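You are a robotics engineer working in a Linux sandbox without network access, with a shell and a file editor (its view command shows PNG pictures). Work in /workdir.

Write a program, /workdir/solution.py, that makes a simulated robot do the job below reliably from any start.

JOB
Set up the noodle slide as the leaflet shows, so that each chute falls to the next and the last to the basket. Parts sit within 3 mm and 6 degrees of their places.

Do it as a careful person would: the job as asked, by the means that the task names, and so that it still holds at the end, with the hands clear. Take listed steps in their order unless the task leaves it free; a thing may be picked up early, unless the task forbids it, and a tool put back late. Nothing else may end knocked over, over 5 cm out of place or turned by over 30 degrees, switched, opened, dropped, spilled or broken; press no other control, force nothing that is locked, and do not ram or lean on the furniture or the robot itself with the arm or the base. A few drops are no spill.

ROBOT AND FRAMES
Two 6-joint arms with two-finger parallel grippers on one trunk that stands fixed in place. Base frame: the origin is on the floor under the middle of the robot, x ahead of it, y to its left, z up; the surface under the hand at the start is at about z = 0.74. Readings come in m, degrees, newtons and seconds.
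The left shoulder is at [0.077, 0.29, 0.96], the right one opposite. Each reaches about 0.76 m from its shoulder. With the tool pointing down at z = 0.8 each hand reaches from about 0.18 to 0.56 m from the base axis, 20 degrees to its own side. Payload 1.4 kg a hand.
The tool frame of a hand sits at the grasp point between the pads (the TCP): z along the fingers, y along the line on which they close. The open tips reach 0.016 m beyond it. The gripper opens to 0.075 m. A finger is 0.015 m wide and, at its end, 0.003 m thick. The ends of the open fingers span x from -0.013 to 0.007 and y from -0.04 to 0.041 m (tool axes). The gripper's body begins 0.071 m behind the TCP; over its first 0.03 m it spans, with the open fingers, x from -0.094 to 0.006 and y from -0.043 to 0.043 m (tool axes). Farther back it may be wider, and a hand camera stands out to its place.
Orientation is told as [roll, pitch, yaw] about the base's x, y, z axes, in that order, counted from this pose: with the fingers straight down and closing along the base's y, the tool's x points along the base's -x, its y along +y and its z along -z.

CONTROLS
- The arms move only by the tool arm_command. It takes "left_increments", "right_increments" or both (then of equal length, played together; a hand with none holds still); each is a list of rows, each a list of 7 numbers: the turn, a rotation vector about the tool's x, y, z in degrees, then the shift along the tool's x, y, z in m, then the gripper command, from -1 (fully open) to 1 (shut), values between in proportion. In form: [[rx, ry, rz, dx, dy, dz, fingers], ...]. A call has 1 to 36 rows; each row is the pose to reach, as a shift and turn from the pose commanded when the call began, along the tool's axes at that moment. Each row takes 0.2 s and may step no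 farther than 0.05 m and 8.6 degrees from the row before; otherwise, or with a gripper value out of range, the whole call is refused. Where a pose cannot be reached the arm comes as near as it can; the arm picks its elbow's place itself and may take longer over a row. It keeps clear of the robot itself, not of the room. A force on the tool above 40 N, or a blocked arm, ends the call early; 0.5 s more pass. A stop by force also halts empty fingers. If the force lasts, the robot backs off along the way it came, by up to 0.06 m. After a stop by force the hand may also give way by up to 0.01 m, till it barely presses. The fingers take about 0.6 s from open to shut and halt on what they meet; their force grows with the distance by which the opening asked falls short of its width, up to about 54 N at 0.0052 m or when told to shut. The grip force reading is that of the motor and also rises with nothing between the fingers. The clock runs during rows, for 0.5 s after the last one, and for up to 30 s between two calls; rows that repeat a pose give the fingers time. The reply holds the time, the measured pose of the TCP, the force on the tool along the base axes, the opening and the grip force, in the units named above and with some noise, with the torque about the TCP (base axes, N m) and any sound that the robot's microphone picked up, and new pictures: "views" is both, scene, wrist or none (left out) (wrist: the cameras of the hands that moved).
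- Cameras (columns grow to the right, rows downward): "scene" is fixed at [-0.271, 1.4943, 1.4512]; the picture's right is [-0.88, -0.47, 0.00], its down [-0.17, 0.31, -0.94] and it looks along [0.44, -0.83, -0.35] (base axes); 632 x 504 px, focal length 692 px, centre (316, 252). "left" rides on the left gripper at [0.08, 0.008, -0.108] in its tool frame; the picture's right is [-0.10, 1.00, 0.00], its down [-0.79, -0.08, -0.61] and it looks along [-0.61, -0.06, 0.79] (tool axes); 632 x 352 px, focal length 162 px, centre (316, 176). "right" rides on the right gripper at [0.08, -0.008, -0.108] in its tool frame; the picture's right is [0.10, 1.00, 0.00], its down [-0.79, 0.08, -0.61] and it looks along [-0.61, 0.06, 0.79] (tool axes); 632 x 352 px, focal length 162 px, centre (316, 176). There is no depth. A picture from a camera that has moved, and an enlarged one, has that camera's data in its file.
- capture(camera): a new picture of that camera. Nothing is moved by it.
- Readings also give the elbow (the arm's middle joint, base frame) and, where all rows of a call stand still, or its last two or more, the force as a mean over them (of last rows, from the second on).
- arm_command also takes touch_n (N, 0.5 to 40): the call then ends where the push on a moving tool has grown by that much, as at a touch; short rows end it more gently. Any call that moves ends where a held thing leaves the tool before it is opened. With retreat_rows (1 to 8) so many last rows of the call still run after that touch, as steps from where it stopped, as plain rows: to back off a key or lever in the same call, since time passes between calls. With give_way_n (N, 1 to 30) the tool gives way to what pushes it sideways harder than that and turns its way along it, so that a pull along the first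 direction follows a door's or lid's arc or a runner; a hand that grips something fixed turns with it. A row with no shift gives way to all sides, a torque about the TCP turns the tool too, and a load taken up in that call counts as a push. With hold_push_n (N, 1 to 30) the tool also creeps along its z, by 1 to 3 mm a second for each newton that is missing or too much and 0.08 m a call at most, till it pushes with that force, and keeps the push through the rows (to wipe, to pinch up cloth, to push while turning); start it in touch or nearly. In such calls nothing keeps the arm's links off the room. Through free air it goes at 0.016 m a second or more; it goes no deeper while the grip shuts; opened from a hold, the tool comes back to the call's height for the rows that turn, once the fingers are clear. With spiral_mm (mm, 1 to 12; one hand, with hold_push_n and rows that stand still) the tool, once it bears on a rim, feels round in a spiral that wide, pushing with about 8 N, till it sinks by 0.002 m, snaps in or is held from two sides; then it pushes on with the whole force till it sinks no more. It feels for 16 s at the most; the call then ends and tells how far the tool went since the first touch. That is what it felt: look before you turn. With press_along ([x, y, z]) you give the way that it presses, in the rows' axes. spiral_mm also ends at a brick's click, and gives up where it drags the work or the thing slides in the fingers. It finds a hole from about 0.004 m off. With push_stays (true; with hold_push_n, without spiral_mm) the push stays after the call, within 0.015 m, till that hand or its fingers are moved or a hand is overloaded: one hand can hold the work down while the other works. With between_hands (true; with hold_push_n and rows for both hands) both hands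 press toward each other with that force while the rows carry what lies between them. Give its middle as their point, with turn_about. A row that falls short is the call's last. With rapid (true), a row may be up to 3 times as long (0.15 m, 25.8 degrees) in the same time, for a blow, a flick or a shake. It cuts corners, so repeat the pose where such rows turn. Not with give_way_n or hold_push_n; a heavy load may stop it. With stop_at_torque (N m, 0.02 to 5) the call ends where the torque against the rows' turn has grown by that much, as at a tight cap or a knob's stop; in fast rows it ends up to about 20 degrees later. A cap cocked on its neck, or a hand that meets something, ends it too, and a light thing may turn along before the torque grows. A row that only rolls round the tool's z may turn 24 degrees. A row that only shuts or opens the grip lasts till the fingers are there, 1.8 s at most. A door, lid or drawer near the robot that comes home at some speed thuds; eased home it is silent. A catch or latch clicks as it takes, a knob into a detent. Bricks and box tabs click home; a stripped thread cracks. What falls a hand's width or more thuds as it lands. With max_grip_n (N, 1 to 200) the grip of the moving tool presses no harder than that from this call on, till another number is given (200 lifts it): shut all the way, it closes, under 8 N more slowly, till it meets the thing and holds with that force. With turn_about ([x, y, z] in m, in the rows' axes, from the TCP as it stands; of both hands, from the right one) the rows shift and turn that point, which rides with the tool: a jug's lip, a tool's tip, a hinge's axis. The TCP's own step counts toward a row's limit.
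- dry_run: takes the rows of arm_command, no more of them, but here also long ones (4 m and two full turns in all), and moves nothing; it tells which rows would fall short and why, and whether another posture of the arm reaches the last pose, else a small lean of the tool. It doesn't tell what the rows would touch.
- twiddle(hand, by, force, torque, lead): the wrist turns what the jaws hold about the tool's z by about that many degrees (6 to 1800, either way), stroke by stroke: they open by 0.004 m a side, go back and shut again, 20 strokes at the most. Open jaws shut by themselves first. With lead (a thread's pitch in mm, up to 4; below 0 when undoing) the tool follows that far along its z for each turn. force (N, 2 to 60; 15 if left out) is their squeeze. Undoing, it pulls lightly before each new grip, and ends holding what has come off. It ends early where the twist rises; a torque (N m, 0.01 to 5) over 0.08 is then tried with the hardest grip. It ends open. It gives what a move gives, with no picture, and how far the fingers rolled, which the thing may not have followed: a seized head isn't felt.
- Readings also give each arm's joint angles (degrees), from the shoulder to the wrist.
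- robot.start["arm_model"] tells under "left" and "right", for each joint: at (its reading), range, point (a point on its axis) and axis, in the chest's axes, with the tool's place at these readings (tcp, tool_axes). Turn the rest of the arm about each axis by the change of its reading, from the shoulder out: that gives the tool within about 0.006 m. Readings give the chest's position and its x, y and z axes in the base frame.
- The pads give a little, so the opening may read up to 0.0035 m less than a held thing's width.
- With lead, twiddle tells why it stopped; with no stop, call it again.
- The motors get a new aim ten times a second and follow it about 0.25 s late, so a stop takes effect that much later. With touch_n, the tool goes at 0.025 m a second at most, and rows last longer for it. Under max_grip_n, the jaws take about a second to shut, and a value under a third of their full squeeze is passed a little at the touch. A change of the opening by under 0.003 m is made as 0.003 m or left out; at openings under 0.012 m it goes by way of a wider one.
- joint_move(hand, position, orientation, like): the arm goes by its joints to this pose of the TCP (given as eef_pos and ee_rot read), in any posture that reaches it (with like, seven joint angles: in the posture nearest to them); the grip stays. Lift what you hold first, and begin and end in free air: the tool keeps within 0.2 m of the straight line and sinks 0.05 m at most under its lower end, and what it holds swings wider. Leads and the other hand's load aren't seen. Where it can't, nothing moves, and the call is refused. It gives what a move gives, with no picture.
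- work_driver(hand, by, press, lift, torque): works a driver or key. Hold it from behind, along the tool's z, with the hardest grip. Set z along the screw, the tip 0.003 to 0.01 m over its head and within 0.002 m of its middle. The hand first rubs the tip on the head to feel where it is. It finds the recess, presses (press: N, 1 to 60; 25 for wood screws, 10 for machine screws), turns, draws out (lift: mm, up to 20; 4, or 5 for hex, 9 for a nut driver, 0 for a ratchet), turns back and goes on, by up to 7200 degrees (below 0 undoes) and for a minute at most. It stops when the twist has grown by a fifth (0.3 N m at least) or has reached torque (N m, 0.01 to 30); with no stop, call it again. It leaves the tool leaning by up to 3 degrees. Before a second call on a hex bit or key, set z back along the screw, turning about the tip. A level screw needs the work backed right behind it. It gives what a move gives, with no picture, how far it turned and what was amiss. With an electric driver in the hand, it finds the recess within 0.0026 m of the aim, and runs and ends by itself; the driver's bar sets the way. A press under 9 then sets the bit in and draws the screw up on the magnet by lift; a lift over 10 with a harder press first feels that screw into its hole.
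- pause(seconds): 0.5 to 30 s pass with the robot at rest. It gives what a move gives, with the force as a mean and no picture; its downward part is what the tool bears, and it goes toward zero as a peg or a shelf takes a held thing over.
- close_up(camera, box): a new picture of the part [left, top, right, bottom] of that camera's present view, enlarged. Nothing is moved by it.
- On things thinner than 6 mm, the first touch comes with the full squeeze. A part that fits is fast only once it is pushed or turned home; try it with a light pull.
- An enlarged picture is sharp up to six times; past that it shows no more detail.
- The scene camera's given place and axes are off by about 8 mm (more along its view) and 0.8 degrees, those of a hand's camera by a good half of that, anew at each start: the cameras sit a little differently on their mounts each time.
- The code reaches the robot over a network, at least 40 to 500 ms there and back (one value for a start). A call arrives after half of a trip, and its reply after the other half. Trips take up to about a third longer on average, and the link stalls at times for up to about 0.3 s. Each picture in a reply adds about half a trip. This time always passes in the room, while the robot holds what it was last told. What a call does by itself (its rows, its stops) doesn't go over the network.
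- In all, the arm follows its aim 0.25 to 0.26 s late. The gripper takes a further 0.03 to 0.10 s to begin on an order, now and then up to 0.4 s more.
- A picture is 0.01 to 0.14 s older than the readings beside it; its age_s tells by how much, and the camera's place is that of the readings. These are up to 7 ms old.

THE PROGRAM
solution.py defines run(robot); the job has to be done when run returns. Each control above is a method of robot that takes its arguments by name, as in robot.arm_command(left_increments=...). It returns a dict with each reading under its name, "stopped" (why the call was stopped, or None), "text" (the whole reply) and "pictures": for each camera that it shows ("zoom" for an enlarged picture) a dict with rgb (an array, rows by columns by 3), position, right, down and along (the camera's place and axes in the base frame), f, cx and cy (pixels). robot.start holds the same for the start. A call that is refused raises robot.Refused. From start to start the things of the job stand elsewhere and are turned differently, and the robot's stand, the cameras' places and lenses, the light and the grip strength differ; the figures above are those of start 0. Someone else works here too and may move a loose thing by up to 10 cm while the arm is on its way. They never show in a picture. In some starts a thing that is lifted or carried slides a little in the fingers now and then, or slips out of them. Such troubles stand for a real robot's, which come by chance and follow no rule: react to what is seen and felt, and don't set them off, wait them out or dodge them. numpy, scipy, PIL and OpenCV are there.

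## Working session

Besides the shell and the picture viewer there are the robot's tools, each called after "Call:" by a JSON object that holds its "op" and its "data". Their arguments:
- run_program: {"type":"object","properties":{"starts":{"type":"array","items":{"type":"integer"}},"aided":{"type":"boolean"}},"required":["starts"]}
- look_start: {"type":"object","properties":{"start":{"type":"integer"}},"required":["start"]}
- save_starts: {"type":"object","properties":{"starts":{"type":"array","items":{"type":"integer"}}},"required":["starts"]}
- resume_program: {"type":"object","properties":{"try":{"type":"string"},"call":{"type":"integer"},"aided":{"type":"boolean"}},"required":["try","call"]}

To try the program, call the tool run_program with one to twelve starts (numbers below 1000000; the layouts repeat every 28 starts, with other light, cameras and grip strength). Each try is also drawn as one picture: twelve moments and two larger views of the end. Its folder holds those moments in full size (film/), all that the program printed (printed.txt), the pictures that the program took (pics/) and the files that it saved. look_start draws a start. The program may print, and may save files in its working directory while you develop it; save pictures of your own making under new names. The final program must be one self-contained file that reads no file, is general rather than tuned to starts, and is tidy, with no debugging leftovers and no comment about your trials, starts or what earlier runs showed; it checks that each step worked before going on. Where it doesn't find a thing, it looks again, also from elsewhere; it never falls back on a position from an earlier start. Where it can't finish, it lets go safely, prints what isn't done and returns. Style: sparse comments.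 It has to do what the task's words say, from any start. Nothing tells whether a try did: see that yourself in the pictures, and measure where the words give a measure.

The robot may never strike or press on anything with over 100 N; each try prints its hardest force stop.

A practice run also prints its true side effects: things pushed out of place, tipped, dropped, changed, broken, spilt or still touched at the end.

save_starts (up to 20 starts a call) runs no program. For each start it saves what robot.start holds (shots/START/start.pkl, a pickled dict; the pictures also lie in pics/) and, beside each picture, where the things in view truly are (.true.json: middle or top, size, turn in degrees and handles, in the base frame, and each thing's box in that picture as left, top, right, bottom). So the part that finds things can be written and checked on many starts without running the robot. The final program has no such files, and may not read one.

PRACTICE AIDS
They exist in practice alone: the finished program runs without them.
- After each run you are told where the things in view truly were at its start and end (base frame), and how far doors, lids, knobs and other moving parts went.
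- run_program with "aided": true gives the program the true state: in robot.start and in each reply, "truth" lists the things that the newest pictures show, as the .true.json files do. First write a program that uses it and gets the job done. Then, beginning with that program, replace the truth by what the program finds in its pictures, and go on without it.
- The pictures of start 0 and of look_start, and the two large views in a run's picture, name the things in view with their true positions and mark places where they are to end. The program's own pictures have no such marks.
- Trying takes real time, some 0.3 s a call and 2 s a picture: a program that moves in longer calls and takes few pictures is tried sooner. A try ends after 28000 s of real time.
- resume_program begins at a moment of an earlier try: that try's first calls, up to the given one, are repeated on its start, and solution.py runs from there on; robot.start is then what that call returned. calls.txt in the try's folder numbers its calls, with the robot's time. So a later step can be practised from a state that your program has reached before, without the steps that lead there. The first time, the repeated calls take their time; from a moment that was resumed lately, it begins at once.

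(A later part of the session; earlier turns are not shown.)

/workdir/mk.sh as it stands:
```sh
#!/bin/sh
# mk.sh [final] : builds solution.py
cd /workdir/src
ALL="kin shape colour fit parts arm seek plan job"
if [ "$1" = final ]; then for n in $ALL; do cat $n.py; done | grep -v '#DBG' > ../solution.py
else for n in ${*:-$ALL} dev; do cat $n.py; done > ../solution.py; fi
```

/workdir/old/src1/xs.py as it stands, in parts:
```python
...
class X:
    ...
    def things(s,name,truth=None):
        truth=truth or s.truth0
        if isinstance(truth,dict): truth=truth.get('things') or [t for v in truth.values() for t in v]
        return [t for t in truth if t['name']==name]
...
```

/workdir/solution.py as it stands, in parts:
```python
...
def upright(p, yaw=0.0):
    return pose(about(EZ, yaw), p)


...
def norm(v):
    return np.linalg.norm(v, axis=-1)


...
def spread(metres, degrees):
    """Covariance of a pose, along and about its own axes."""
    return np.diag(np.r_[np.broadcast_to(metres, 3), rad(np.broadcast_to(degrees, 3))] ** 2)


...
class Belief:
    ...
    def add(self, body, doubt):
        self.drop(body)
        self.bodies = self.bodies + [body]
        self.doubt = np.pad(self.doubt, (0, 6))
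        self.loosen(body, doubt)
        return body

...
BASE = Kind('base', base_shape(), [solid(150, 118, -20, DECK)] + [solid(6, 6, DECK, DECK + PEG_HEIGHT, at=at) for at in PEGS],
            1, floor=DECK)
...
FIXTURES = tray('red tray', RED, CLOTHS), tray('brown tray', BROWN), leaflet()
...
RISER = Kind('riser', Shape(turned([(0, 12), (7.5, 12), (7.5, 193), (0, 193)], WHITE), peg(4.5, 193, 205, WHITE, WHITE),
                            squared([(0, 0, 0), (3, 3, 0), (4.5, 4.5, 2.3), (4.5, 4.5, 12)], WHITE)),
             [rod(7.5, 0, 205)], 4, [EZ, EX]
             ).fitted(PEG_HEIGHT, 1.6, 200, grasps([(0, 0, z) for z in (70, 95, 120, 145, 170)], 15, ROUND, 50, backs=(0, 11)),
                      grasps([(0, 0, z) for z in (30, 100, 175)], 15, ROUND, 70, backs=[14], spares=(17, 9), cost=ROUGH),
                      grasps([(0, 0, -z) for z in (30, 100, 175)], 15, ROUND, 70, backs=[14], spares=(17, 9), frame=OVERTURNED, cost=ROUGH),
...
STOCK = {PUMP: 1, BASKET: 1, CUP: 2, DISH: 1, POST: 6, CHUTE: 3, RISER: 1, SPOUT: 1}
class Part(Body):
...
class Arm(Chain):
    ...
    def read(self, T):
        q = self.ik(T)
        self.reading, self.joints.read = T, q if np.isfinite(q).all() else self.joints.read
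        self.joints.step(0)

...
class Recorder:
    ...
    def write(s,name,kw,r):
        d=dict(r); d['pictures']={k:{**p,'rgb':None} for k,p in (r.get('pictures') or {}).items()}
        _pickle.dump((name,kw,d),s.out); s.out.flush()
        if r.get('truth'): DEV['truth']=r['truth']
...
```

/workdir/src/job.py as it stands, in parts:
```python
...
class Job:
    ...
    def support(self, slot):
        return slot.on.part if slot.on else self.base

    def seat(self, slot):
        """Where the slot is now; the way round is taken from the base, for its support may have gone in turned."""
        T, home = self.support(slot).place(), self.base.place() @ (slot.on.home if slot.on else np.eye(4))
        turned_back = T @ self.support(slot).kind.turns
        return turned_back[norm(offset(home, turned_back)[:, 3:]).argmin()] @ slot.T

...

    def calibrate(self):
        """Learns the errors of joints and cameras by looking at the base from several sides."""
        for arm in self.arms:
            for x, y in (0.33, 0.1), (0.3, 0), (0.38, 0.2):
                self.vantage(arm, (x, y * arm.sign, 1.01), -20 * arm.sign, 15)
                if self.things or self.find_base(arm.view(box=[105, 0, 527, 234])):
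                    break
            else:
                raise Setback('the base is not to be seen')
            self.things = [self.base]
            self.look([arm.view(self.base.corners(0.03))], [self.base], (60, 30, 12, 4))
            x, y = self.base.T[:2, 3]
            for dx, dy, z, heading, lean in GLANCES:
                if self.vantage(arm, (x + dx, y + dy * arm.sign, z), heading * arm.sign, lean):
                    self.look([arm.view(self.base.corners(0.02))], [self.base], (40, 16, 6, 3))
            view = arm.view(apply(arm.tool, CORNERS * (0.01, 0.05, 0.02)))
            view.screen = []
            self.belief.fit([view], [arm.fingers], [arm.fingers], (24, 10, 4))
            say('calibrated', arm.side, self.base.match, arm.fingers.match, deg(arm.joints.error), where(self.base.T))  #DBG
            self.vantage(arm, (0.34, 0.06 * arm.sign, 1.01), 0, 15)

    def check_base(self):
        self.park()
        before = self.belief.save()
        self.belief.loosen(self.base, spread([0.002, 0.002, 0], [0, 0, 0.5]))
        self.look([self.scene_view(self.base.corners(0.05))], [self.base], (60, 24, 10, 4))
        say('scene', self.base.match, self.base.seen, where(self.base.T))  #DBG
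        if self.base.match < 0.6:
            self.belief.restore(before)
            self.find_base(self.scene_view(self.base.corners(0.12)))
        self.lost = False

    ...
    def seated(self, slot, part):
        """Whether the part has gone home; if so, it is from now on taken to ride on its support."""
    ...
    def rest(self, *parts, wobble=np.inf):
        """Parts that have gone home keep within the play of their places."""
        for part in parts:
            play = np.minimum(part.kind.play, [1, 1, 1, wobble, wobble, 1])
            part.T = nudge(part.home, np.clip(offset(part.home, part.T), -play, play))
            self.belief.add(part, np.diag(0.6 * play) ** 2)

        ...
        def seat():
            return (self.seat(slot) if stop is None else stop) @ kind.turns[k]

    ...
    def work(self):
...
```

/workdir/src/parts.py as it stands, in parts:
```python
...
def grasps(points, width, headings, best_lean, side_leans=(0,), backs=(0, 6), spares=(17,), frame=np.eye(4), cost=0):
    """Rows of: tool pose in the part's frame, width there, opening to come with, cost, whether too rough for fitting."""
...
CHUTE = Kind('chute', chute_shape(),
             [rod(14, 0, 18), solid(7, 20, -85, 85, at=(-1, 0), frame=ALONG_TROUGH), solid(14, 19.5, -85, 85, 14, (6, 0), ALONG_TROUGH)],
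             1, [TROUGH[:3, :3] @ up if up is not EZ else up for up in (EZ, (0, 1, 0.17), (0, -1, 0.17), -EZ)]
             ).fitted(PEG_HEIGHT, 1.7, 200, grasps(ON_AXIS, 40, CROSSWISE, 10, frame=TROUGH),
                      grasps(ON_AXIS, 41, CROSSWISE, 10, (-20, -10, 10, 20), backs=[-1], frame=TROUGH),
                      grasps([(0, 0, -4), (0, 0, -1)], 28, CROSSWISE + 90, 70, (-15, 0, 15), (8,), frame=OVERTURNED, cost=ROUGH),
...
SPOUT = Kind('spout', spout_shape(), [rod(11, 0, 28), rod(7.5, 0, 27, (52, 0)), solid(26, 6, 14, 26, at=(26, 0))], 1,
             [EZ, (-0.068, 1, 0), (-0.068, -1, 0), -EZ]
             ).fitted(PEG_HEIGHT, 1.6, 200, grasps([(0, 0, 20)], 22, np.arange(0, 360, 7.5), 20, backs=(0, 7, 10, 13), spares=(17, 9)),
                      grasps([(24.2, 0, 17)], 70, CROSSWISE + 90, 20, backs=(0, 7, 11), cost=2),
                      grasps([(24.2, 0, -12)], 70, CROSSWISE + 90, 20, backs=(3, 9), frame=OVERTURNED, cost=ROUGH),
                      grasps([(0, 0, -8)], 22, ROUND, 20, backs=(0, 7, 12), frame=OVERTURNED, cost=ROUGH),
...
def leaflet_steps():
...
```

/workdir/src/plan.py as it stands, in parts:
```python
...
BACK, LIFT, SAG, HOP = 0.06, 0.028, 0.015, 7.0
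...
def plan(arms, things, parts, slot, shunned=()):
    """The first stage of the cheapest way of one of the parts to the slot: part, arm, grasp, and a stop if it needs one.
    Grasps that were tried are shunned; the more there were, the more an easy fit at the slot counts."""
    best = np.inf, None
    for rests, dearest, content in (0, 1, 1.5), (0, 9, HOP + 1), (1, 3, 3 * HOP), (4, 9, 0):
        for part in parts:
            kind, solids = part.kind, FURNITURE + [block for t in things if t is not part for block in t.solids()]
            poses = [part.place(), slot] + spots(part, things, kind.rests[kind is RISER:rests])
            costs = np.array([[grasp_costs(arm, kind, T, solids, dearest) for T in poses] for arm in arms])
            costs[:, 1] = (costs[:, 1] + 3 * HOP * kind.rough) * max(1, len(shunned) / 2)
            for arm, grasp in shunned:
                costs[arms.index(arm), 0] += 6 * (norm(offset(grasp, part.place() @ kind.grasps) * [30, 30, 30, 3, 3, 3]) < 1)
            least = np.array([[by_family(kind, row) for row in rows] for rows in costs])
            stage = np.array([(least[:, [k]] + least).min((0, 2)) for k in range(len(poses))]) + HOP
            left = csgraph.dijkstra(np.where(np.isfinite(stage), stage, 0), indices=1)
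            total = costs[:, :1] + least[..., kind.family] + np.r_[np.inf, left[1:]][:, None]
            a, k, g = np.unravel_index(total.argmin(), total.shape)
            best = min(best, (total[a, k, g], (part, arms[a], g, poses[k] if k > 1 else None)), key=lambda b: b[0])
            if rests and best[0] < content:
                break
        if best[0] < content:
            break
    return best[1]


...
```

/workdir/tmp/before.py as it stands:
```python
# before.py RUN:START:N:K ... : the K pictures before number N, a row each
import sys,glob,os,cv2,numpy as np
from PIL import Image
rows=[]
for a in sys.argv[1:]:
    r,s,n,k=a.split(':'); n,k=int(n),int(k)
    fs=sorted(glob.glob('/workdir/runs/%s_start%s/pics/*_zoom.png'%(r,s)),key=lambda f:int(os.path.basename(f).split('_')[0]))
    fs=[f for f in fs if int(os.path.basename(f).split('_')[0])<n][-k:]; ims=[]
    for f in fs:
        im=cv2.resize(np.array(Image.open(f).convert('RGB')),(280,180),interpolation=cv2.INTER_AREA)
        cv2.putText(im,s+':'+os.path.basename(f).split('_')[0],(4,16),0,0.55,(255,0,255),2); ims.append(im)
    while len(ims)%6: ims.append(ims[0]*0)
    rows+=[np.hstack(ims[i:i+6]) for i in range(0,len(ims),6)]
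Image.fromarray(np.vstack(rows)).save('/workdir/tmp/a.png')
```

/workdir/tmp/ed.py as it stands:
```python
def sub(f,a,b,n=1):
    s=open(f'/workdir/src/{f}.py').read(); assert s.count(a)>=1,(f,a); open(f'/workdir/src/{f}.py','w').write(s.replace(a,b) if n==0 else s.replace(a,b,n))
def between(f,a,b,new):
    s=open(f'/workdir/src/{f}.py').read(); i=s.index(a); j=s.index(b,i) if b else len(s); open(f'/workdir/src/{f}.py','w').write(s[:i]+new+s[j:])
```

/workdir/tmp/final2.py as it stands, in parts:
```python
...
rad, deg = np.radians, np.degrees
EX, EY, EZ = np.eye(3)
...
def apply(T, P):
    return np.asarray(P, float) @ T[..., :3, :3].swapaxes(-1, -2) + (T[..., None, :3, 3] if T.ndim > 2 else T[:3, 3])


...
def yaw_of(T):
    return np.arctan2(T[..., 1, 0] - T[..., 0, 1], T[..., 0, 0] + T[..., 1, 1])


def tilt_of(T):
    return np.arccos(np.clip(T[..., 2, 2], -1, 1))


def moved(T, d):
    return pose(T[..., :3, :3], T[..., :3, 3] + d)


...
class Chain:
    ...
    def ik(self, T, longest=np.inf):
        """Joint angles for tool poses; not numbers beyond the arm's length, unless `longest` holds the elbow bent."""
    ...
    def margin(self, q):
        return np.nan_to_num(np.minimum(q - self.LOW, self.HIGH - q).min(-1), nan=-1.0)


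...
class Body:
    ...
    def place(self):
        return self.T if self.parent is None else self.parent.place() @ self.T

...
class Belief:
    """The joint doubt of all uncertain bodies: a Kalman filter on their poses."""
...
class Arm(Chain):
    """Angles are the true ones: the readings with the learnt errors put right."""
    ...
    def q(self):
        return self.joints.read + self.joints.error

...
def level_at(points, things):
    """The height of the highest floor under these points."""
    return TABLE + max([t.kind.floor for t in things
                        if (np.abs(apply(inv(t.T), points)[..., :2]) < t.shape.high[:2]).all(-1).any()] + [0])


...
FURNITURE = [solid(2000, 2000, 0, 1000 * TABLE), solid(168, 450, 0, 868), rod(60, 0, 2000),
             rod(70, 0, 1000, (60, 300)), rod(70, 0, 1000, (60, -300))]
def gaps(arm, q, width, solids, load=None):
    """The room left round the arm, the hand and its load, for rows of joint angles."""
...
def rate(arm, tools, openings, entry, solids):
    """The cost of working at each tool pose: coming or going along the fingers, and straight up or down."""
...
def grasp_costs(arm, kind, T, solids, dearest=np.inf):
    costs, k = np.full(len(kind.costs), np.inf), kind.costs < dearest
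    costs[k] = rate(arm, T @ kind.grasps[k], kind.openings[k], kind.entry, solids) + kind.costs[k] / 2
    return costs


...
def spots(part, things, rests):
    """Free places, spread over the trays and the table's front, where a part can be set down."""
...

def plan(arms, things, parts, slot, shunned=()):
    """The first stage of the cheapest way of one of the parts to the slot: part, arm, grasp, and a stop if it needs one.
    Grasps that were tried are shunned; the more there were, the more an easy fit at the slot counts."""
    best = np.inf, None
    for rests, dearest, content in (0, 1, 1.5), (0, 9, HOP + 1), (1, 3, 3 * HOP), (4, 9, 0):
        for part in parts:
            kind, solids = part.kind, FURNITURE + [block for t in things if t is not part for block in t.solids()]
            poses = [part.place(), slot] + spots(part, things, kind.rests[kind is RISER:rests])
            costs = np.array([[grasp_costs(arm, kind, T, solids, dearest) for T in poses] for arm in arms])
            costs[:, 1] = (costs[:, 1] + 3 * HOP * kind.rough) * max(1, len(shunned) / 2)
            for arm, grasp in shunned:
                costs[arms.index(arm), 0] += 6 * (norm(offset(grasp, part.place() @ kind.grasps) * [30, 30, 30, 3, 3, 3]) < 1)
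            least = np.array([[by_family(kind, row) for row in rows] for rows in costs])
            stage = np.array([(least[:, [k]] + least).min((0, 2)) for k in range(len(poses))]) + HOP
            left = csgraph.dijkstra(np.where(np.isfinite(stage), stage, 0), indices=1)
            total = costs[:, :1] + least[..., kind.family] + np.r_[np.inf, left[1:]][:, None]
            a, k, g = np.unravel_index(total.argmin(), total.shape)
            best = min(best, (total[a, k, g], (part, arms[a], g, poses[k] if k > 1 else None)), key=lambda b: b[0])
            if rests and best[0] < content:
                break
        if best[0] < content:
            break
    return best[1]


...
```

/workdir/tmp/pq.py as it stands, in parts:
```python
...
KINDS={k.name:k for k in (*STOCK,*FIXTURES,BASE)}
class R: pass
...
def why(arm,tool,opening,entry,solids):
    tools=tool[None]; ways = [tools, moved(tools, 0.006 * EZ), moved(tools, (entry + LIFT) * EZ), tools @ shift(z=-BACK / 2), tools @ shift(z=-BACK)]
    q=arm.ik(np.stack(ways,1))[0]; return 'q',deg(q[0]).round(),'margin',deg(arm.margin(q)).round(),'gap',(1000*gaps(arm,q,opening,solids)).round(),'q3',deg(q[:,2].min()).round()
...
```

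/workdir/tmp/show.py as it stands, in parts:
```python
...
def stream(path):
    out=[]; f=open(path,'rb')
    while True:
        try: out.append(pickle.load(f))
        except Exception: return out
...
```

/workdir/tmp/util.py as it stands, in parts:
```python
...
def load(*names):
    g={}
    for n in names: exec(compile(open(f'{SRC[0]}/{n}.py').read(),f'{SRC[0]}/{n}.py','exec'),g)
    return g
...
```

```bash
cd /workdir/tmp && cat > mks.py <<'EOF'
# mks.py RUN_startS : builds src/xs.py, a resume shim that knows the base and fitted parts of that try's last snapshot
from show import *
s=stream('/workdir/runs/%s/snaps.pkl'%sys.argv[1])[-1]
S=[(a,T.tolist()) for a,T,_ in s[6]]
print([a for a,_ in S])
src=open('/workdir/src/job.py').read(); cal=src[src.index('    def calibrate'):src.index('    def check_base')].replace('self.things = [self.base]','pass')
open('/workdir/src/xs.py','w').write('''

_S=%r
class Job2(Job):
%s
def _run(robot):
    r=robot.pause(seconds=0.5); r['pictures']={c:robot.capture(camera=c)['pictures'][c] for c in ('scene','left','right')}; robot.start=r
    job=Job2(robot); K={k.name:k for k in (*STOCK,*FIXTURES,BASE)}
    job.base.T=np.array(_S[0][1]); job.belief.add(job.base,spread([0.01,0.01,0.0002],[0.03,0.03,2])); job.things=[job.base]
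    parts=[Part(K[a],np.array(T)) for a,T in _S[1:]]
    for slot in job.slots:
        if job.support(slot):
            for p in parts:
                if p.kind is slot.kind and p.parent is None and not slot.part and norm((p.T-job.seat(slot))[:3,3])<0.006:
                    job.things.append(job.belief.add(p,spread(0.001,1)))
                    if job.seated(slot,p): job.rest(p); slot.part=p
    job.things+=[p for p in parts if p.kind in FIXTURES]+[Part(RISER,upright((0.592,-0.275,0.745),0))]
    job.calibrate(); job.work()
'''%(S,cal))
EOF
python3 mks.py 046_start225 && cd .. && ./mk.sh && cat src/xs.py >> solution.py && python3 -c "import ast;ast.parse(open('solution.py').read())"
```

```text
['base', 'pump', 'basket', 'cup', 'cup', 'dish', 'post', 'post', 'post', 'chute', 'post', 'post', 'chute', 'post', 'red tray', 'brown tray']
```

Call:
{"op": "resume_program", "data": {"try": "046_start225", "call": 934, "aided": true}}

```text
start 225: the program ran to its end; ended at 2742 s after 273 calls; force stops 0; side effects: none; picture: runs/049_start225/film.png
truly, at the start (base frame, m): noodle slide base middle [0.484, 0.135, 0.757], turned 169.0 degrees; post piece middle [0.439, -0.08, 0.776], turned -90.0 degrees; bamboo chute middle [0.457, 0.403, 0.77], turned -91.0 degrees; post piece middle [0.584, -0.351, 0.776], turned -109.0 degrees; post piece middle [0.439, -0.14, 0.776], turned -90.0 degrees; bamboo chute middle [0.531, 0.402, 0.77], turned -91.0 degrees; post piece middle [0.493, -0.067, 0.776], turned -65.0 degrees; post piece middle [0.439, -0.2, 0.776], turned -90.0 degrees; post piece middle [0.515, -0.238, 0.776], turned -122.0 degrees; bamboo chute middle [0.605, 0.401, 0.77], turned -91.0 degrees; dipping cup middle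 [0.445, -0.27, 0.77], turned -90.0 degrees; dipping cup middle [0.507, -0.332, 0.77], turned -90.0 degrees; noodle basket middle [0.548, 0.57, 0.764], turned -91.0 degrees; spring onion dish middle [0.463, 0.571, 0.757], turned -91.0 degrees; water pump middle [0.583, -0.09, 0.77], turned -90.0 degrees; riser pipe middle [0.592, -0.275, 0.848], turned -90.0 degrees
truly, at the end (base frame, m): noodle slide base middle [0.485, 0.135, 0.757], turned 169.0 degrees; post piece middle [0.533, 0.197, 0.793], turned -101.0 degrees; bamboo chute middle [0.533, 0.196, 0.837], turned 169.0 degrees; post piece middle [0.468, 0.052, 0.893], turned -101.0 degrees; post piece middle [0.573, 0.092, 0.793], turned -13.0 degrees; bamboo chute middle [0.573, 0.091, 0.887], turned 77.0 degrees; post piece middle [0.468, 0.052, 0.843], turned -101.0 degrees; post piece middle [0.573, 0.092, 0.843], turned -13.0 degrees; post piece middle [0.468, 0.052, 0.793], turned -11.0 degrees; bamboo chute middle [0.746, 0.365, 0.758], turned -109.0 degrees; dipping cup middle [0.443, 0.136, 0.779], turned -38.0 degrees; dipping cup middle [0.374, 0.149, 0.779], turned -74.0 degrees; noodle basket middle [0.411, 0.22, 0.765], turned 168.0 degrees; spring onion dish middle [0.51, 0.122, 0.766], turned -112.0 degrees; water pump middle [0.351, 0.076, 0.771], turned -11.0 degrees; riser pipe middle [0.592, -0.275, 0.848], turned -90.0 degrees
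Not in place: highest chute, riser, spout
```

```bash
cd /workdir; grep -E 'SETBACK|PICK|aim|find chute|NOTE|inspect|close|calibr|find leaf|wide|tight' runs/049_start225/log.txt | cut -c1-190 | head -50
```

```text
[15 p9 11s] calibrated left 0.9 0.8 [ 0.37 -0.3   0.52 -1.1   1.21 -0.07] (486 132 740 y169 t0)
[26 p14 21s] calibrated right 0.92 0.75 [-0.26  0.53  0.19 -0.85  0.02  0.2 ] (487 135 740 y169 t0)
[57 p28 59s] find leaflet
[57 p28 70s] find chute 0.90(723 370 752 y-110 t80)* 0.89(727 375 751 y62 t79) 0.89(726 375 751 y62 t79)
[57 p28 123s] SETBACK no chute within reach 
[87 p42 164s] find leaflet 0.98(695 58 744 y-0 t2)*
[87 p42 174s] find chute 0.94(723 370 752 y-110 t81)* 0.89(727 375 751 y62 t79) 0.89(727 375 751 y62 t79)
[87 p42 230s] SETBACK no chute within reach 
[117 p56 273s] find leaflet
[117 p56 283s] find chute 0.91(724 370 752 y-110 t80)* 0.89(727 375 751 y61 t80) 0.88(727 375 751 y61 t80)
[117 p56 333s] SETBACK no chute within reach 
[147 p70 375s] find leaflet
[147 p70 384s] find chute 0.92(725 370 752 y-110 t80)* 0.91(725 370 752 y-110 t80) 0.87(728 375 750 y62 t79)
[147 p70 441s] SETBACK no chute within reach 
[177 p84 484s] find leaflet
[177 p84 494s] find chute 0.91(724 369 752 y-110 t80)* 0.90(725 370 751 y-110 t80) 0.90(727 375 751 y61 t79)
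[177 p84 552s] SETBACK no chute within reach 
[207 p98 597s] find leaflet
[207 p98 607s] find chute 0.91(724 369 752 y-110 t81)* 0.86(727 374 751 y63 t80) 0.85(727 374 751 y63 t80)
[207 p98 662s] SETBACK no chute within reach 
[237 p112 707s] find leaflet
[237 p112 716s] find chute 0.91(725 369 751 y-110 t80)* 0.89(727 375 751 y62 t79) 0.89(728 375 750 y62 t79)
[237 p112 766s] SETBACK no chute within reach 
[267 p126 820s] find leaflet 0.98(695 58 744 y-0 t2)*
[267 p126 830s] find chute 0.90(724 369 752 y-110 t80)* 0.86(727 374 751 y62 t79) 0.86(727 374 750 y63 t80)
[267 p126 886s] SETBACK no chute within reach 
```

```bash
cd /workdir/tmp && cat > pq4.py <<'EOF'
from pq import *
import show
s=show.stream('/workdir/runs/049_start225/snaps.pkl')[-1]
r=R(); r.start=pickle.load(open('/workdir/shots/0/start.pkl','rb')); B=Belief(); arms=[Arm(r,sd,B) for sd in ('left','right')]
things=[Part(KINDS[a],T) for a,T,_ in s[6]]
np.set_printoptions(precision=2,suppress=True,linewidth=200)
for rest in CHUTE.rests[1:3]:
    T=upright((0,0,0),rad(-110))@rest
    if T[0,2]>0.5: break
for z in 0.7515,0.754:
  T[:3,3]=0.724,0.3695,z; part=Part(CHUTE,T.copy())
  solids=FURNITURE+[b for t in things for b in t.solids()]
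  arm=arms[0]; tools=part.T@CHUTE.grasps; q=arm.ik(tools); ok=(arm.margin(q)>rad(3))&(CHUTE.widths==0.028); print('reach',ok.sum())
  c=grasp_costs(arm,CHUTE,part.T,solids); print('free',np.isfinite(c).sum(), 'table only', np.isfinite(grasp_costs(arm,CHUTE,part.T,FURNITURE)).sum())
  G_=[gaps(arm,q[g][None],CHUTE.openings[g],solids)[0] for g in np.flatnonzero(ok)]
  for k in np.argsort(G_)[::-1][:5]:
      g=np.flatnonzero(ok)[k]; print(tools[g][:3,3],tools[g][:3,2],*why(arm,tools[g],CHUTE.openings[g],CHUTE.entry,solids),'table',(1000*gaps(arm,q[g][None],CHUTE.openings[g],FURNITURE)).round())
EOF
python3 pq4.py
```

```text
reach 88
free 1 table only 1
[0.72 0.37 0.76] [ 0.69 -0.25 -0.68] q [ 10.  83. -62.  26.  22.  21.] margin [ 8.  8.  5. 28. 39.] gap [ 1.  7. 30. 21. 30.] q3 -65.0 table [1.]
[0.72 0.37 0.76] [ 0.7  -0.17 -0.69] q [  8.  76. -47.  17.  15.  37.] margin [23. 23. 21. 37. 47.] gap [-0.  6. 30. 20. 30.] q3 -49.0 table [-0.]
[0.72 0.37 0.76] [ 0.77 -0.23 -0.6 ] q [  9.  72. -34.   2.  21.  36.] margin [36. 36. 36. 48. 57.] gap [-0.  6. 30. 18. 30.] q3 -34.0 table [-0.]
[0.72 0.37 0.76] [ 0.77 -0.28 -0.58] q [ 11.  75. -39.   4.  25.  18.] margin [31. 31. 31. 43. 53.] gap [-8. -2. 30.  9. 26.] q3 -39.0 table [-5.]
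[0.72 0.37 0.75] [ 0.82 -0.1  -0.56] q [  7.  70. -27.  -8.  12.  25.] margin [43. 43. 43. 55. 62.] gap [-9. -7. 27.  4. 21.] q3 -27.0 table [-9.]
reach 86
free 3 table only 3
[0.72 0.37 0.76] [ 0.69 -0.25 -0.68] q [ 10.  83. -62.  26.  22.  21.] margin [ 8.  8.  5. 27. 39.] gap [ 3.  9. 30. 24. 30.] q3 -65.0 table [3.]
[0.72 0.37 0.76] [ 0.7  -0.17 -0.69] q [  8.  76. -47.  17.  15.  37.] margin [23. 23. 21. 37. 47.] gap [ 2.  8. 30. 23. 30.] q3 -49.0 table [2.]
[0.72 0.37 0.76] [ 0.77 -0.23 -0.6 ] q [  9.  71. -34.   2.  21.  36.] margin [36. 36. 36. 48. 57.] gap [ 2.  8. 30. 20. 30.] q3 -34.0 table [2.]
[0.72 0.37 0.76] [ 0.77 -0.28 -0.58] q [ 11.  75. -39.   4.  25.  18.] margin [31. 31. 31. 43. 53.] gap [-6.  0. 30. 11. 28.] q3 -39.0 table [-2.]
[0.72 0.37 0.76] [ 0.82 -0.1  -0.56] q [  7.  70. -27.  -8.  12.  25.] margin [43. 43. 43. 55. 63.] gap [-7. -4. 30.  7. 23.] q3 -27.0 table [-7.]
```

```bash
cd /workdir/tmp && python3 - <<'EOF'
from ed import *
sub('plan',"""            poses = [part.place(), slot] + spots(""","""            poses = [afloat(part, things), slot] + spots(""")
sub('plan',"""def plan(arms, things""",'''def afloat(part, things):
    """The part's pose, raised if it was measured as sunk into what it lies on."""
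    points = apply(part.place(), part.shape.points)
    lowest = points[points[:, 2].argmin()]
    return moved(part.place(), np.clip(level_at(lowest, [t for t in things if t is not part]) - lowest[2], 0, 0.003) * EZ)


def plan(arms, things''')
EOF
cat > pq5.py <<'EOF'
from pq import *
import show,time
s=show.stream('/workdir/runs/049_start225/snaps.pkl')[-1]
r=R(); r.start=pickle.load(open('/workdir/shots/0/start.pkl','rb')); B=Belief(); arms=[Arm(r,sd,B) for sd in ('left','right')]
things=[Part(KINDS[a],T) for a,T,_ in s[6]]
base=things[0]; slot=base.T@leaflet_steps()[13].home
things+=[Part(RISER,upright((0.592,-0.275,0.745),0)),Part(SPOUT,upright((0.559,-0.146,0.746),3))]
for rest in CHUTE.rests[1:3]:
    T=upright((0,0,0),rad(-110))@rest
    if T[0,2]>0.5: break
T[:3,3]=0.724,0.3695,0.7515; part=Part(CHUTE,T.copy()); things.append(part)
for _ in range(5):
    t=time.time(); st=plan(arms,things,[part],slot)
    if not st: print('none'); break
    p,arm,g,stop=st; print(arm.side,CHUTE.widths[g],CHUTE.costs[g].round(1),(part.T@CHUTE.grasps[g])[:3,2].round(2),None if stop is None else (stop[:3,3].round(3),deg(yaw_of(stop)).round(),deg(tilt_of(stop)).round()),round(time.time()-t))
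    if stop is None: break
    part.T=stop
EOF
python3 pq5.py
```

```text
none
```

```bash
cd /workdir/tmp && cat > pq6.py <<'EOF'
exec(open('pq5.py').read().split('for _ in range(5)')[0])
np.set_printoptions(precision=2,suppress=True,linewidth=200)
solids=FURNITURE+[b for t in things if t is not part for b in t.solids()]
P=afloat(part,things); print(P[:3,3]*1000)
c=grasp_costs(arms[0],CHUTE,P,solids); gs=np.flatnonzero(np.isfinite(c)); print(gs,c[gs],CHUTE.costs[gs])
S=spots(part,things,CHUTE.rests[:4]); print(len(S))
for T in S:
  for arm in arms[:1]:
    cc=rate(arm,T@CHUTE.grasps[gs],CHUTE.openings[gs],CHUTE.entry,solids)
    if np.isfinite(cc).any(): print(T[:3,3],deg(yaw_of(T)).round(),deg(tilt_of(T)).round(),cc)
print([(T[:2,3].round(2).tolist(),int(deg(yaw_of(T)).round())) for T in S if abs(T[2,2])<0.5 and T[0,2]>0.5])
EOF
python3 pq6.py
```

```text
[724.   369.5  754.02]
[1258 1334 1335] [14.99  8.73  7.46] [13.68 15.74 14.63]
187
[0.53 0.45 0.76] 0.0 80.0 [0.   0.23 0.38]
[ 0.51 -0.17  0.76] 180.0 80.0 [ inf 1.37 0.15]
[0.51 0.42 0.76] -135.0 80.0 [0.   0.02 0.63]
[ 0.51 -0.22  0.76] -135.0 80.0 [ inf  inf 1.53]
[0.31 0.34 0.75] -135.0 80.0 [ inf 0.96 2.11]
[0.56 0.42 0.76] -90.0 80.0 [0.   0.   0.48]
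[0.46 0.48 0.76] -90.0 80.0 [0.   0.06 0.06]
[ 0.42 -0.16  0.76] -90.0 80.0 [0.    inf 0.12]
[0.51 0.38 0.76] -45.0 80.0 [ inf 0.01  inf]
[0.33 0.32 0.75] -45.0 80.0 [3.48  inf  inf]
[0.53 0.48 0.79] 0.0 175.0 [ 0. inf inf]
[0.53 0.42 0.79] -135.0 175.0 [1.53  inf 0.  ]
[([0.51, 0.44], 45), ([0.31, 0.36], 45), ([0.31, -0.06], 45), ([0.53, -0.22], 45), ([0.26, -0.28], 90), ([0.26, -0.16], 90), ([0.26, 0.34], 90), ([0.56, 0.42], 90), ([0.46, 0.48], 90), ([0.42, -0.16], 90), ([0.34, -0.08], 90), ([0.26, 0.22], 90), ([0.51, 0.38], 135), ([0.47, -0.22], 135), ([0.31, 0.32], 135), ([0.31, -0.02], 135), ([0.51, 0.42], -135), ([0.31, -0.04], -135), ([0.51, -0.22], -135), ([0.31, 0.34], -135), ([0.26, -0.32], -90), ([0.26, -0.2], -90), ([0.26, 0.34], -90), ([0.26, -0.08], -90), ([0.56, 0.42], -90), ([0.46, 0.48], -90), ([0.26, 0.22], -90), ([0.42, -0.16], -90), ([0.51, 0.38], -45), ([0.47, -0.28], -45), ([0.31, -0.06], -45), ([0.33, 0.32], -45)]
```

```bash
cd /workdir/tmp && python3 - <<'EOF'
from ed import *
sub('plan',"(1, 3, 3 * HOP), (4, 9, 0):","(1, 3, 3 * HOP), (4, 9, np.inf), (4, np.inf, np.inf):")
sub('plan',"            if rests and best[0] < content:","            if rests == 1 and best[0] < content:")
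EOF
python3 pq5.py; sed -n '/^def afloat/,/^def make_room/p' ../src/plan.py
```

```text
left 0.028 14.6 [ 0.77 -0.23 -0.6 ] (array([ 0.509, -0.175,  0.759]), np.float64(180.0), np.float64(80.0)) 92
right 0.0035 5.8 [ 0.44  0.83 -0.34] (array([ 0.35 , -0.081,  0.74 ]), np.float64(-90.0), np.float64(0.0)) 50
left 0.04 0.2 [-0.   -0.42 -0.91] None 0
def afloat(part, things):
    """The part's pose, raised if it was measured as sunk into what it lies on."""
    points = apply(part.place(), part.shape.points)
    lowest = points[points[:, 2].argmin()]
    return moved(part.place(), np.clip(level_at(lowest, [t for t in things if t is not part]) - lowest[2], 0, 0.003) * EZ)


def plan(arms, things, parts, slot, shunned=()):
    """The first stage of the cheapest way of one of the parts to the slot: part, arm, grasp, and a stop if it needs one.
    Grasps that were tried are shunned; the more there were, the more an easy fit at the slot counts."""
    best = np.inf, None
    for rests, dearest, content in (0, 1, 1.5), (0, 9, HOP + 1), (1, 3, 3 * HOP), (4, 9, np.inf), (4, np.inf, np.inf):
        for part in parts:
            kind, solids = part.kind, FURNITURE + [block for t in things if t is not part for block in t.solids()]
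            poses = [afloat(part, things), slot] + spots(part, things, kind.rests[kind is RISER:rests])
            costs = np.array([[grasp_costs(arm, kind, T, solids, dearest) for T in poses] for arm in arms])
            costs[:, 1] = (costs[:, 1] + 3 * HOP * kind.rough) * max(1, len(shunned) / 2)
            for arm, grasp in shunned:
                costs[arms.index(arm), 0] += 6 * (norm(offset(grasp, part.place() @ kind.grasps) * [30, 30, 30, 3, 3, 3]) < 1)
            least = np.array([[by_family(kind, row) for row in rows] for rows in costs])
            stage = np.array([(least[:, [k]] + least).min((0, 2)) for k in range(len(poses))]) + HOP
            left = csgraph.dijkstra(np.where(np.isfinite(stage), stage, 0), indices=1)
            total = costs[:, :1] + least[..., kind.family] + np.r_[np.inf, left[1:]][:, None]
            a, k, g = np.unravel_index(total.argmin(), total.shape)
            best = min(best, (total[a, k, g], (part, arms[a], g, poses[k] if k > 1 else None)), key=lambda b: b[0])
            if rests == 1 and best[0] < content:
                break
        if best[0] < content:
            break
    return best[1]


def make_room(arms, things, parts, slot):
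```

```bash
cd /workdir && ./mk.sh && cat src/xs.py >> solution.py && python3 -c "import ast;ast.parse(open('solution.py').read())"
```

```text
(no output)
```

Call:
{"op": "resume_program", "data": {"try": "046_start225", "call": 934, "aided": true}}

```text
start 225: the program ran to its end; ended at 2794 s after 282 calls; force stops 0; side effects: none; picture: runs/050_start225/film.png
truly, at the start (base frame, m): noodle slide base middle [0.484, 0.135, 0.757], turned 169.0 degrees; post piece middle [0.439, -0.08, 0.776], turned -90.0 degrees; bamboo chute middle [0.457, 0.403, 0.77], turned -91.0 degrees; post piece middle [0.584, -0.351, 0.776], turned -109.0 degrees; post piece middle [0.439, -0.14, 0.776], turned -90.0 degrees; bamboo chute middle [0.531, 0.402, 0.77], turned -91.0 degrees; post piece middle [0.493, -0.067, 0.776], turned -65.0 degrees; post piece middle [0.439, -0.2, 0.776], turned -90.0 degrees; post piece middle [0.515, -0.238, 0.776], turned -122.0 degrees; bamboo chute middle [0.605, 0.401, 0.77], turned -91.0 degrees; dipping cup middle [0.445, -0.27, 0.77], turned -90.0 degrees; dipping cup middle [0.507, -0.332, 0.77], turned -90.0 degrees; noodle basket middle [0.548, 0.57, 0.764], turned -91.0 degrees; spring onion dish middle [0.463, 0.571, 0.757], turned -91.0 degrees; water pump middle [0.583, -0.09, 0.77], turned -90.0 degrees; riser pipe middle [0.592, -0.275, 0.848], turned -90.0 degrees
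truly, at the end (base frame, m): noodle slide base middle [0.485, 0.135, 0.757], turned 169.0 degrees; post piece middle [0.533, 0.197, 0.793], turned -101.0 degrees; bamboo chute middle [0.533, 0.196, 0.837], turned 169.0 degrees; post piece middle [0.468, 0.052, 0.893], turned -101.0 degrees; post piece middle [0.573, 0.092, 0.793], turned -13.0 degrees; bamboo chute middle [0.573, 0.091, 0.887], turned 77.0 degrees; post piece middle [0.468, 0.052, 0.843], turned -101.0 degrees; post piece middle [0.573, 0.092, 0.843], turned -13.0 degrees; post piece middle [0.468, 0.052, 0.793], turned -11.0 degrees; bamboo chute middle [0.78, 0.368, 0.758], turned -66.0 degrees; dipping cup middle [0.443, 0.136, 0.779], turned -38.0 degrees; dipping cup middle [0.374, 0.149, 0.779], turned -74.0 degrees; noodle basket middle [0.411, 0.22, 0.765], turned 168.0 degrees; spring onion dish middle [0.51, 0.122, 0.766], turned -112.0 degrees; water pump middle [0.351, 0.076, 0.771], turned -11.0 degrees; riser pipe middle [0.592, -0.275, 0.848], turned -90.0 degrees
Not in place: highest chute, riser, spout
```

```bash
cd /workdir; grep -vE 'snug|stock|seated|  go |find (post|cup|basket|pump|spout|dish|riser|red|brown|leaf)|socket' runs/050_start225/log.txt | cut -c1-200 | head -50
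```

```text
[15 p9 8s] calibrated left 0.9 0.81 [ 0.38 -0.3   0.53 -1.11  1.21 -0.11] (486 132 740 y169 t0)
[26 p14 17s] calibrated right 0.96 0.78 [-0.28  0.37  0.33 -0.74  0.15  0.06] (487 134 740 y169 t0)
[30 p15 20s] scene 0.9 427 (486 135 740 y169 t0)
[57 p28 62s] find chute 0.90(724 370 751 y-110 t80)* 0.89(727 375 751 y62 t79) 0.88(727 375 751 y62 t79)
[57 p28 151s]   aim 13 highest chute left (724 370 751 y-110 t80) lean 53.64 28.0 (531 455 759 y0 t80)
[59 p29 159s]   inspect 0.99 211 [ 1.3 -2.1  1.4 -0.8  0.2  0.2] (724 368 754 y-110 t81) ERR(1 0 1 y-0 t81/80)
[59 p29 244s] PICK 13 highest chute left (724 368 754 y-110 t81) lean 52.64 28.0 (531 455 759 y0 t80)
[61 p30 252s]   close 0.98 243 [-2.2 -1.  -0.4  0.3  0.1 -0.1] (724 371 755 y-110 t81) ERR(0 3 2 y-1 t81/80)
[63 p30 253s]   reach [-10.2  -3.6 -13.8  -0.2   1.7  -0.2] [ 1.3 -0.3  1.2  0.2 -0.3 -0.1]
[64 p30 254s]   width 0.0 28.0
[65 p30 254s] SETBACK the chute is not in the fingers 
[69 p31 258s] scene 0.91 424 (485 132 740 y169 t0)
[96 p44 302s] find chute 0.88(758 353 752 y-66 t81)* 0.82(756 358 751 y106 t80) 0.68(790 364 792 y73 t174)
[96 p44 381s] SETBACK no chute within reach 
[99 p45 389s] scene 0.91 423 (485 132 740 y169 t0)
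[126 p58 431s] find chute 0.85(758 353 752 y-66 t81)* 0.80(756 359 751 y105 t79) 0.66(791 364 790 y69 t173)
[126 p58 520s] SETBACK no chute within reach 
[129 p59 528s] scene 0.91 424 (485 132 740 y168 t0)
[156 p72 570s] find chute 0.90(758 352 752 y-65 t81)* 0.85(756 357 752 y106 t81) 0.83(756 357 752 y106 t81)
[156 p72 663s] SETBACK no chute within reach 
[159 p73 672s] scene 0.9 420 (485 132 740 y168 t0)
[186 p86 720s] find chute 0.86(760 353 752 y-65 t82)* 0.86(760 353 752 y-65 t82) 0.80(759 358 751 y108 t81)
[186 p86 816s] SETBACK no chute within reach 
[189 p87 825s] scene 0.92 420 (485 132 740 y168 t0)
[216 p100 870s] find chute 0.93(759 353 752 y-66 t81)* 0.86(757 358 752 y106 t81) 0.84(757 358 752 y106 t81)
[216 p100 962s] SETBACK no chute within reach 
[219 p101 969s] scene 0.9 423 (485 132 740 y168 t0)
[246 p114 1009s] find chute 0.89(757 353 752 y-66 t81)* 0.81(757 357 752 y108 t81) 0.81(757 357 752 y108 t81)
[246 p114 1099s] SETBACK no chute within reach 
[249 p115 1107s] scene 0.91 419 (485 132 740 y168 t0)
[276 p128 1146s] find chute 0.85(759 353 752 y-66 t82)* 0.81(757 359 752 y106 t81) 0.79(757 359 752 y106 t81)
[276 p128 1238s] SETBACK no chute within reach 
```

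```bash
cd /workdir/tmp && python3 - <<'EOF'
from show import *
calls=stream('/workdir/runs/050_start225/calls.pkl')
for i in range(58,68):
    n,kw,r=calls[i]
    if n=='arm_command':
        print(i,len(kw['left_increments']) if 'left_increments' in kw else 'R',r['left_eef_pos'],r['left_ee_rot'],r['left_ft_force'],r['left_width'],r['left_joint angles'],[l[:150] for l in r['text'].split('\n') if 'allow' in l or 'short' in l])
    else: print(i,n,[(t['name'],t['centre'],t['yaw']) for v in (r.get('truth') or {}).values() for t in (v['things'] if isinstance(v,dict) else v) if t['centre'][0]>0.7] if isinstance(r.get('truth'),dict) else [(t['name'],t['centre'],t['yaw']) for t in r.get('truth') or [] if t['centre'][0]>0.7])
EOF
python3 before.py 050:225:72:6
```

```text
58 23 [0.6712, 0.3595, 0.8918] [0.8, -37.0, 5.5] [-0.1, 0.3, 1.2] 0.0746 [-5.3, 62.6, 0.0, 34.7, 45.8, 90.9, 0.1] ["left joints allow a turn about the tool's z of: [120.0, -120.0]"]
59 close_up [('bamboo chute', [0.746, 0.365, 0.758], -109.0)]
60 14 [0.6782, 0.3869, 0.804] [23.7, -46.7, -46.2] [6.8, 1.7, -1.3] 0.0445 [-10.9, 57.5, 0.0, 72.7, 1.7, 70.0, -37.7] ["left joints allow a turn about the tool's z of: [80.0, -160.0]"]
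61 close_up [('bamboo chute', [0.746, 0.365, 0.758], -109.0)]
62 8 [0.7111, 0.383, 0.7931] [26.3, -47.9, -49.0] [-7.5, -0.1, 1.6] 0.0445 [-10.0, 65.6, 0.0, 60.5, 3.6, 70.1, -37.7] ["left joints allow a turn about the tool's z of: [80.0, -160.0]"]
63 11 [0.7212, 0.3731, 0.7654] [24.8, -47.0, -48.2] [-8.1, -0.4, 2.0] 0.0445 [-8.9, 72.2, 0.0, 53.0, 5.8, 70.8, -37.3] ["left joints allow a turn about the tool's z of: [80.0, -160.0]"]
64 4 [0.7198, 0.3739, 0.7632] [24.1, -46.7, -47.6] [-7.1, -1.9, 0.8] 0.0 [-8.9, 72.5, 0.0, 52.4, 6.7, 70.8, -37.3] ["left joints allow a turn about the tool's z of: [80.0, -160.0]"]
65 4 [0.72, 0.3746, 0.7635] [24.2, -46.7, -47.6] [-1.9, -0.7, 0.6] 0.0455 [-9.0, 72.5, 0.0, 52.4, 6.6, 70.8, -37.3] ["left joints allow a turn about the tool's z of: [80.0, -160.0]"]
66 14 [0.6795, 0.3924, 0.8034] [23.6, -46.7, -46.2] [6.7, 1.2, -1.9] 0.0455 [-11.5, 58.1, 0.0, 71.5, 2.5, 69.6, -38.2] ["left joints allow a turn about the tool's z of: [80.0, -160.0]"]
67 26 [0.3504, 0.438, 1.1801] [1.5, -76.1, 24.3] [2.6, 0.4, 2.0] 0.0455 [-24.9, -34.9, 0.0, 114.3, 24.5, 90.9, -0.2] ["left joints allow a turn about the tool's z of: [120.0, -120.0]"]Traceback (most recent call last):
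  File "/workdir/tmp/before.py", line 14, in <module>
    Image.fromarray(np.vstack(rows)).save('/workdir/tmp/a.png')
                    ~~~~~~~~~^^^^^^
    return _nx.concatenate(arrs, 0, dtype=dtype, casting=casting)
           ~~~~~~~~~~~~~~~^^^^^^^^^^^^^^^^^^^^^^^^^^^^^^^^^^^^^^^
ValueError: need at least one array to concatenate
```

View /workdir/tmp/a.png

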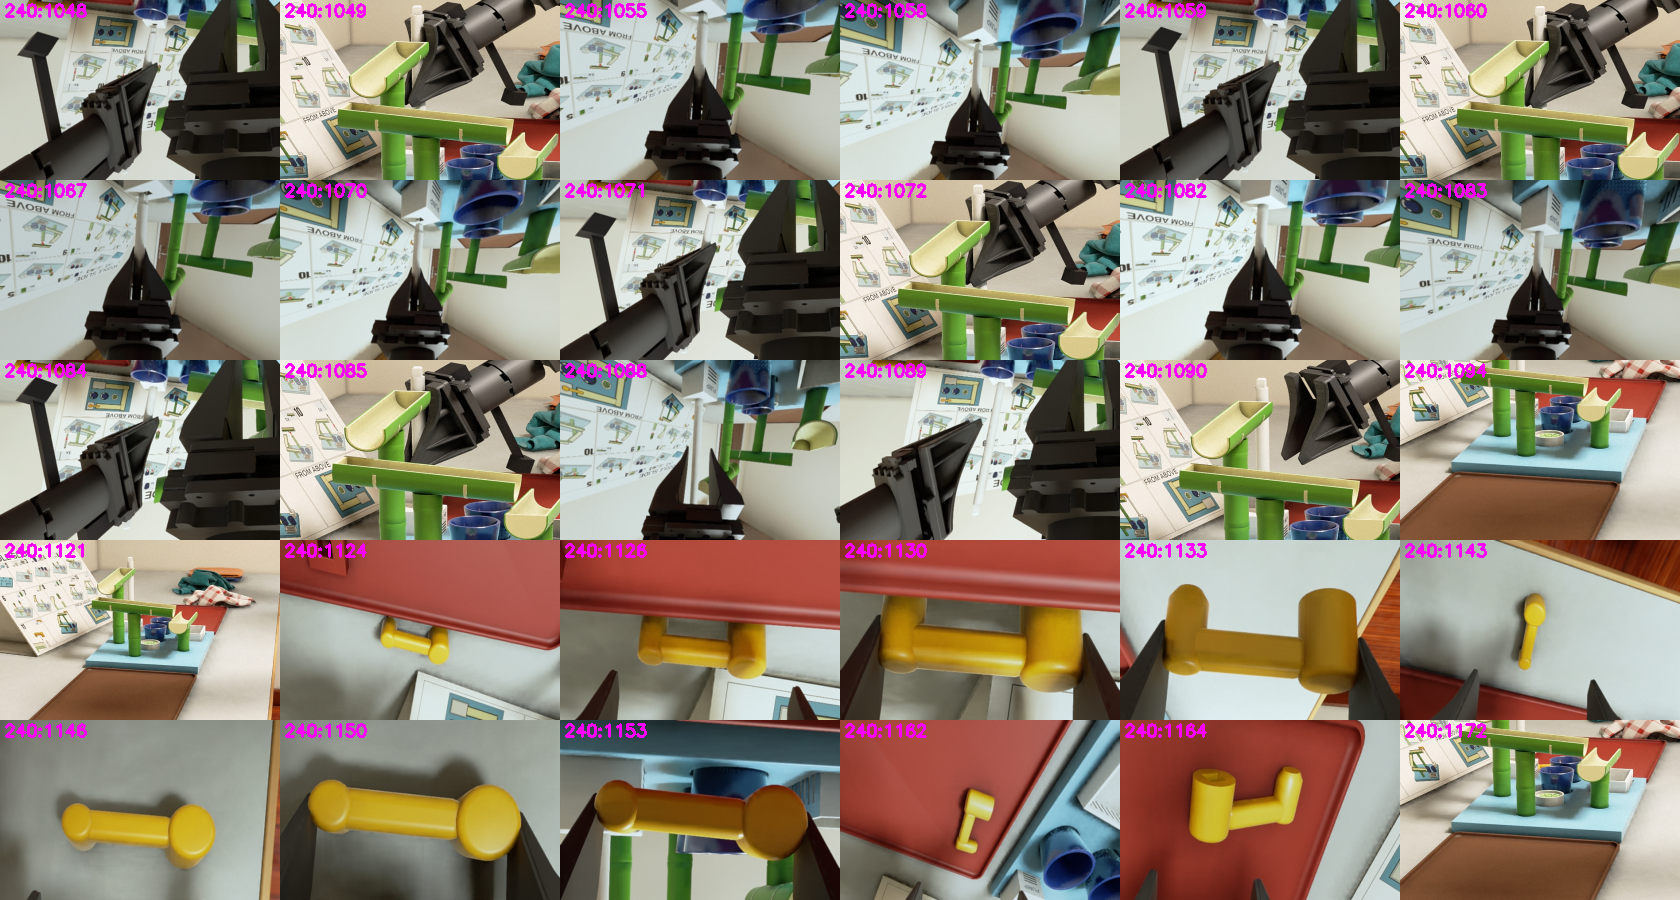

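```bash
cd /workdir && cp old/src_final2/parts.py src/parts.py && cd tmp && python3 pq5.py && cd .. && ./mk.sh && cat src/xs.py >> solution.py && echo "PATIENCE=2" >> solution.py && python3 -c "import ast;ast.parse(open('solution.py').read())"
```

```text
left 0.028 13.7 [ 0.69 -0.25 -0.68] (array([0.531, 0.455, 0.759]), np.float64(0.0), np.float64(80.0)) 88
left 0.0035 6.8 [ 0.75 -0.62 -0.22] (array([0.531, 0.36 , 0.745]), np.float64(0.0), np.float64(0.0)) 47
left 0.04 0.2 [ 0.42  0.   -0.91] None 0
```

Call:
{"op": "resume_program", "data": {"try": "046_start225", "call": 934, "aided": true}}

```text
start 225: the program ran to its end; ended at 2312 s after 97 calls; force stops 0; side effects: none; picture: runs/051_start225/film.png
truly, at the start (base frame, m): noodle slide base middle [0.484, 0.135, 0.757], turned 169.0 degrees; post piece middle [0.439, -0.08, 0.776], turned -90.0 degrees; bamboo chute middle [0.457, 0.403, 0.77], turned -91.0 degrees; post piece middle [0.584, -0.351, 0.776], turned -109.0 degrees; post piece middle [0.439, -0.14, 0.776], turned -90.0 degrees; bamboo chute middle [0.531, 0.402, 0.77], turned -91.0 degrees; post piece middle [0.493, -0.067, 0.776], turned -65.0 degrees; post piece middle [0.439, -0.2, 0.776], turned -90.0 degrees; post piece middle [0.515, -0.238, 0.776], turned -122.0 degrees; bamboo chute middle [0.605, 0.401, 0.77], turned -91.0 degrees; dipping cup middle [0.445, -0.27, 0.77], turned -90.0 degrees; dipping cup middle [0.507, -0.332, 0.77], turned -90.0 degrees; noodle basket middle [0.548, 0.57, 0.764], turned -91.0 degrees; spring onion dish middle [0.463, 0.571, 0.757], turned -91.0 degrees; water pump middle [0.583, -0.09, 0.77], turned -90.0 degrees; riser pipe middle [0.592, -0.275, 0.848],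 turned -90.0 degrees
truly, at the end (base frame, m): noodle slide base middle [0.485, 0.135, 0.757], turned 169.0 degrees; post piece middle [0.533, 0.197, 0.793], turned -101.0 degrees; bamboo chute middle [0.533, 0.196, 0.837], turned 169.0 degrees; post piece middle [0.468, 0.052, 0.893], turned -101.0 degrees; bamboo chute middle [0.573, 0.091, 0.887], turned 77.0 degrees; post piece middle [0.468, 0.052, 0.843], turned -101.0 degrees; post piece middle [0.573, 0.092, 0.843], turned -13.0 degrees; post piece middle [0.468, 0.052, 0.793], turned -11.0 degrees; bamboo chute middle [0.746, 0.365, 0.758], turned -109.0 degrees; dipping cup middle [0.443, 0.136, 0.779], turned -38.0 degrees; dipping cup middle [0.374, 0.149, 0.779], turned -74.0 degrees; noodle basket middle [0.411, 0.22, 0.765], turned 168.0 degrees; spring onion dish middle [0.51, 0.122, 0.766], turned -112.0 degrees; water pump middle [0.351, 0.076, 0.771], turned -11.0 degrees; riser pipe middle [0.592, -0.275, 0.848], turned -90.0 degrees; water spout middle [0.534, -0.143, 0.759], turned -5.0 degrees
Not in place: highest chute, riser, spout
```

```bash
cd /workdir; grep -vE 'snug|stock|seated|  go |find (post|cup|basket|pump|dish|riser|red|brown|leaf)|socket' runs/051_start225/log.txt | cut -c1-200 | head -50
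```

```text
[15 p9 9s] calibrated left 0.91 0.81 [ 0.39 -0.23  0.46 -1.07  1.24  0.16] (487 132 740 y169 t0)
[26 p14 18s] calibrated right 0.97 0.77 [-0.28  0.45  0.16 -0.6   0.14  0.06] (487 134 740 y169 t0)
[30 p15 21s] scene 0.9 425 (487 135 740 y169 t0)
[57 p28 65s] find chute 0.92(724 370 751 y-110 t80)* 0.88(727 375 750 y62 t79) 0.88(727 375 751 y61 t79)
[57 p28 65s] find spout 0.79(557 -148 746 y175 t1)*
[57 p28 146s]   aim 13 highest chute left (724 370 751 y-110 t80) lean 47.38 28.0 (531 455 759 y0 t80)
[59 p29 155s]   inspect 0.99 211 [ 1.  -1.7  1.  -0.9  0.2  0.2] (724 368 753 y-110 t81) ERR(0 1 0 y-0 t81/80)
[59 p29 232s] SETBACK no chute within reach 
[62 p30 242s] scene 0.91 423 (485 132 740 y169 t0)
[89 p43 288s] find chute 0.90(725 369 751 y-110 t80)* 0.88(728 374 750 y62 t79) 0.86(728 374 751 y62 t79)
[89 p43 289s] find spout 0.81(557 -148 747 y175 t1)*
[89 p43 379s]   aim 13 highest chute left (725 369 751 y-110 t80) lean 47.52 28.0 (531 455 759 y0 t80)
[91 p44 387s]   inspect 0.98 216 [ 0.9 -1.7  0.1 -0.9  0.2  0.3] (724 368 753 y-110 t81) ERR(-0 1 0 y-0 t81/80)
[91 p44 475s] SETBACK no chute within reach 
```

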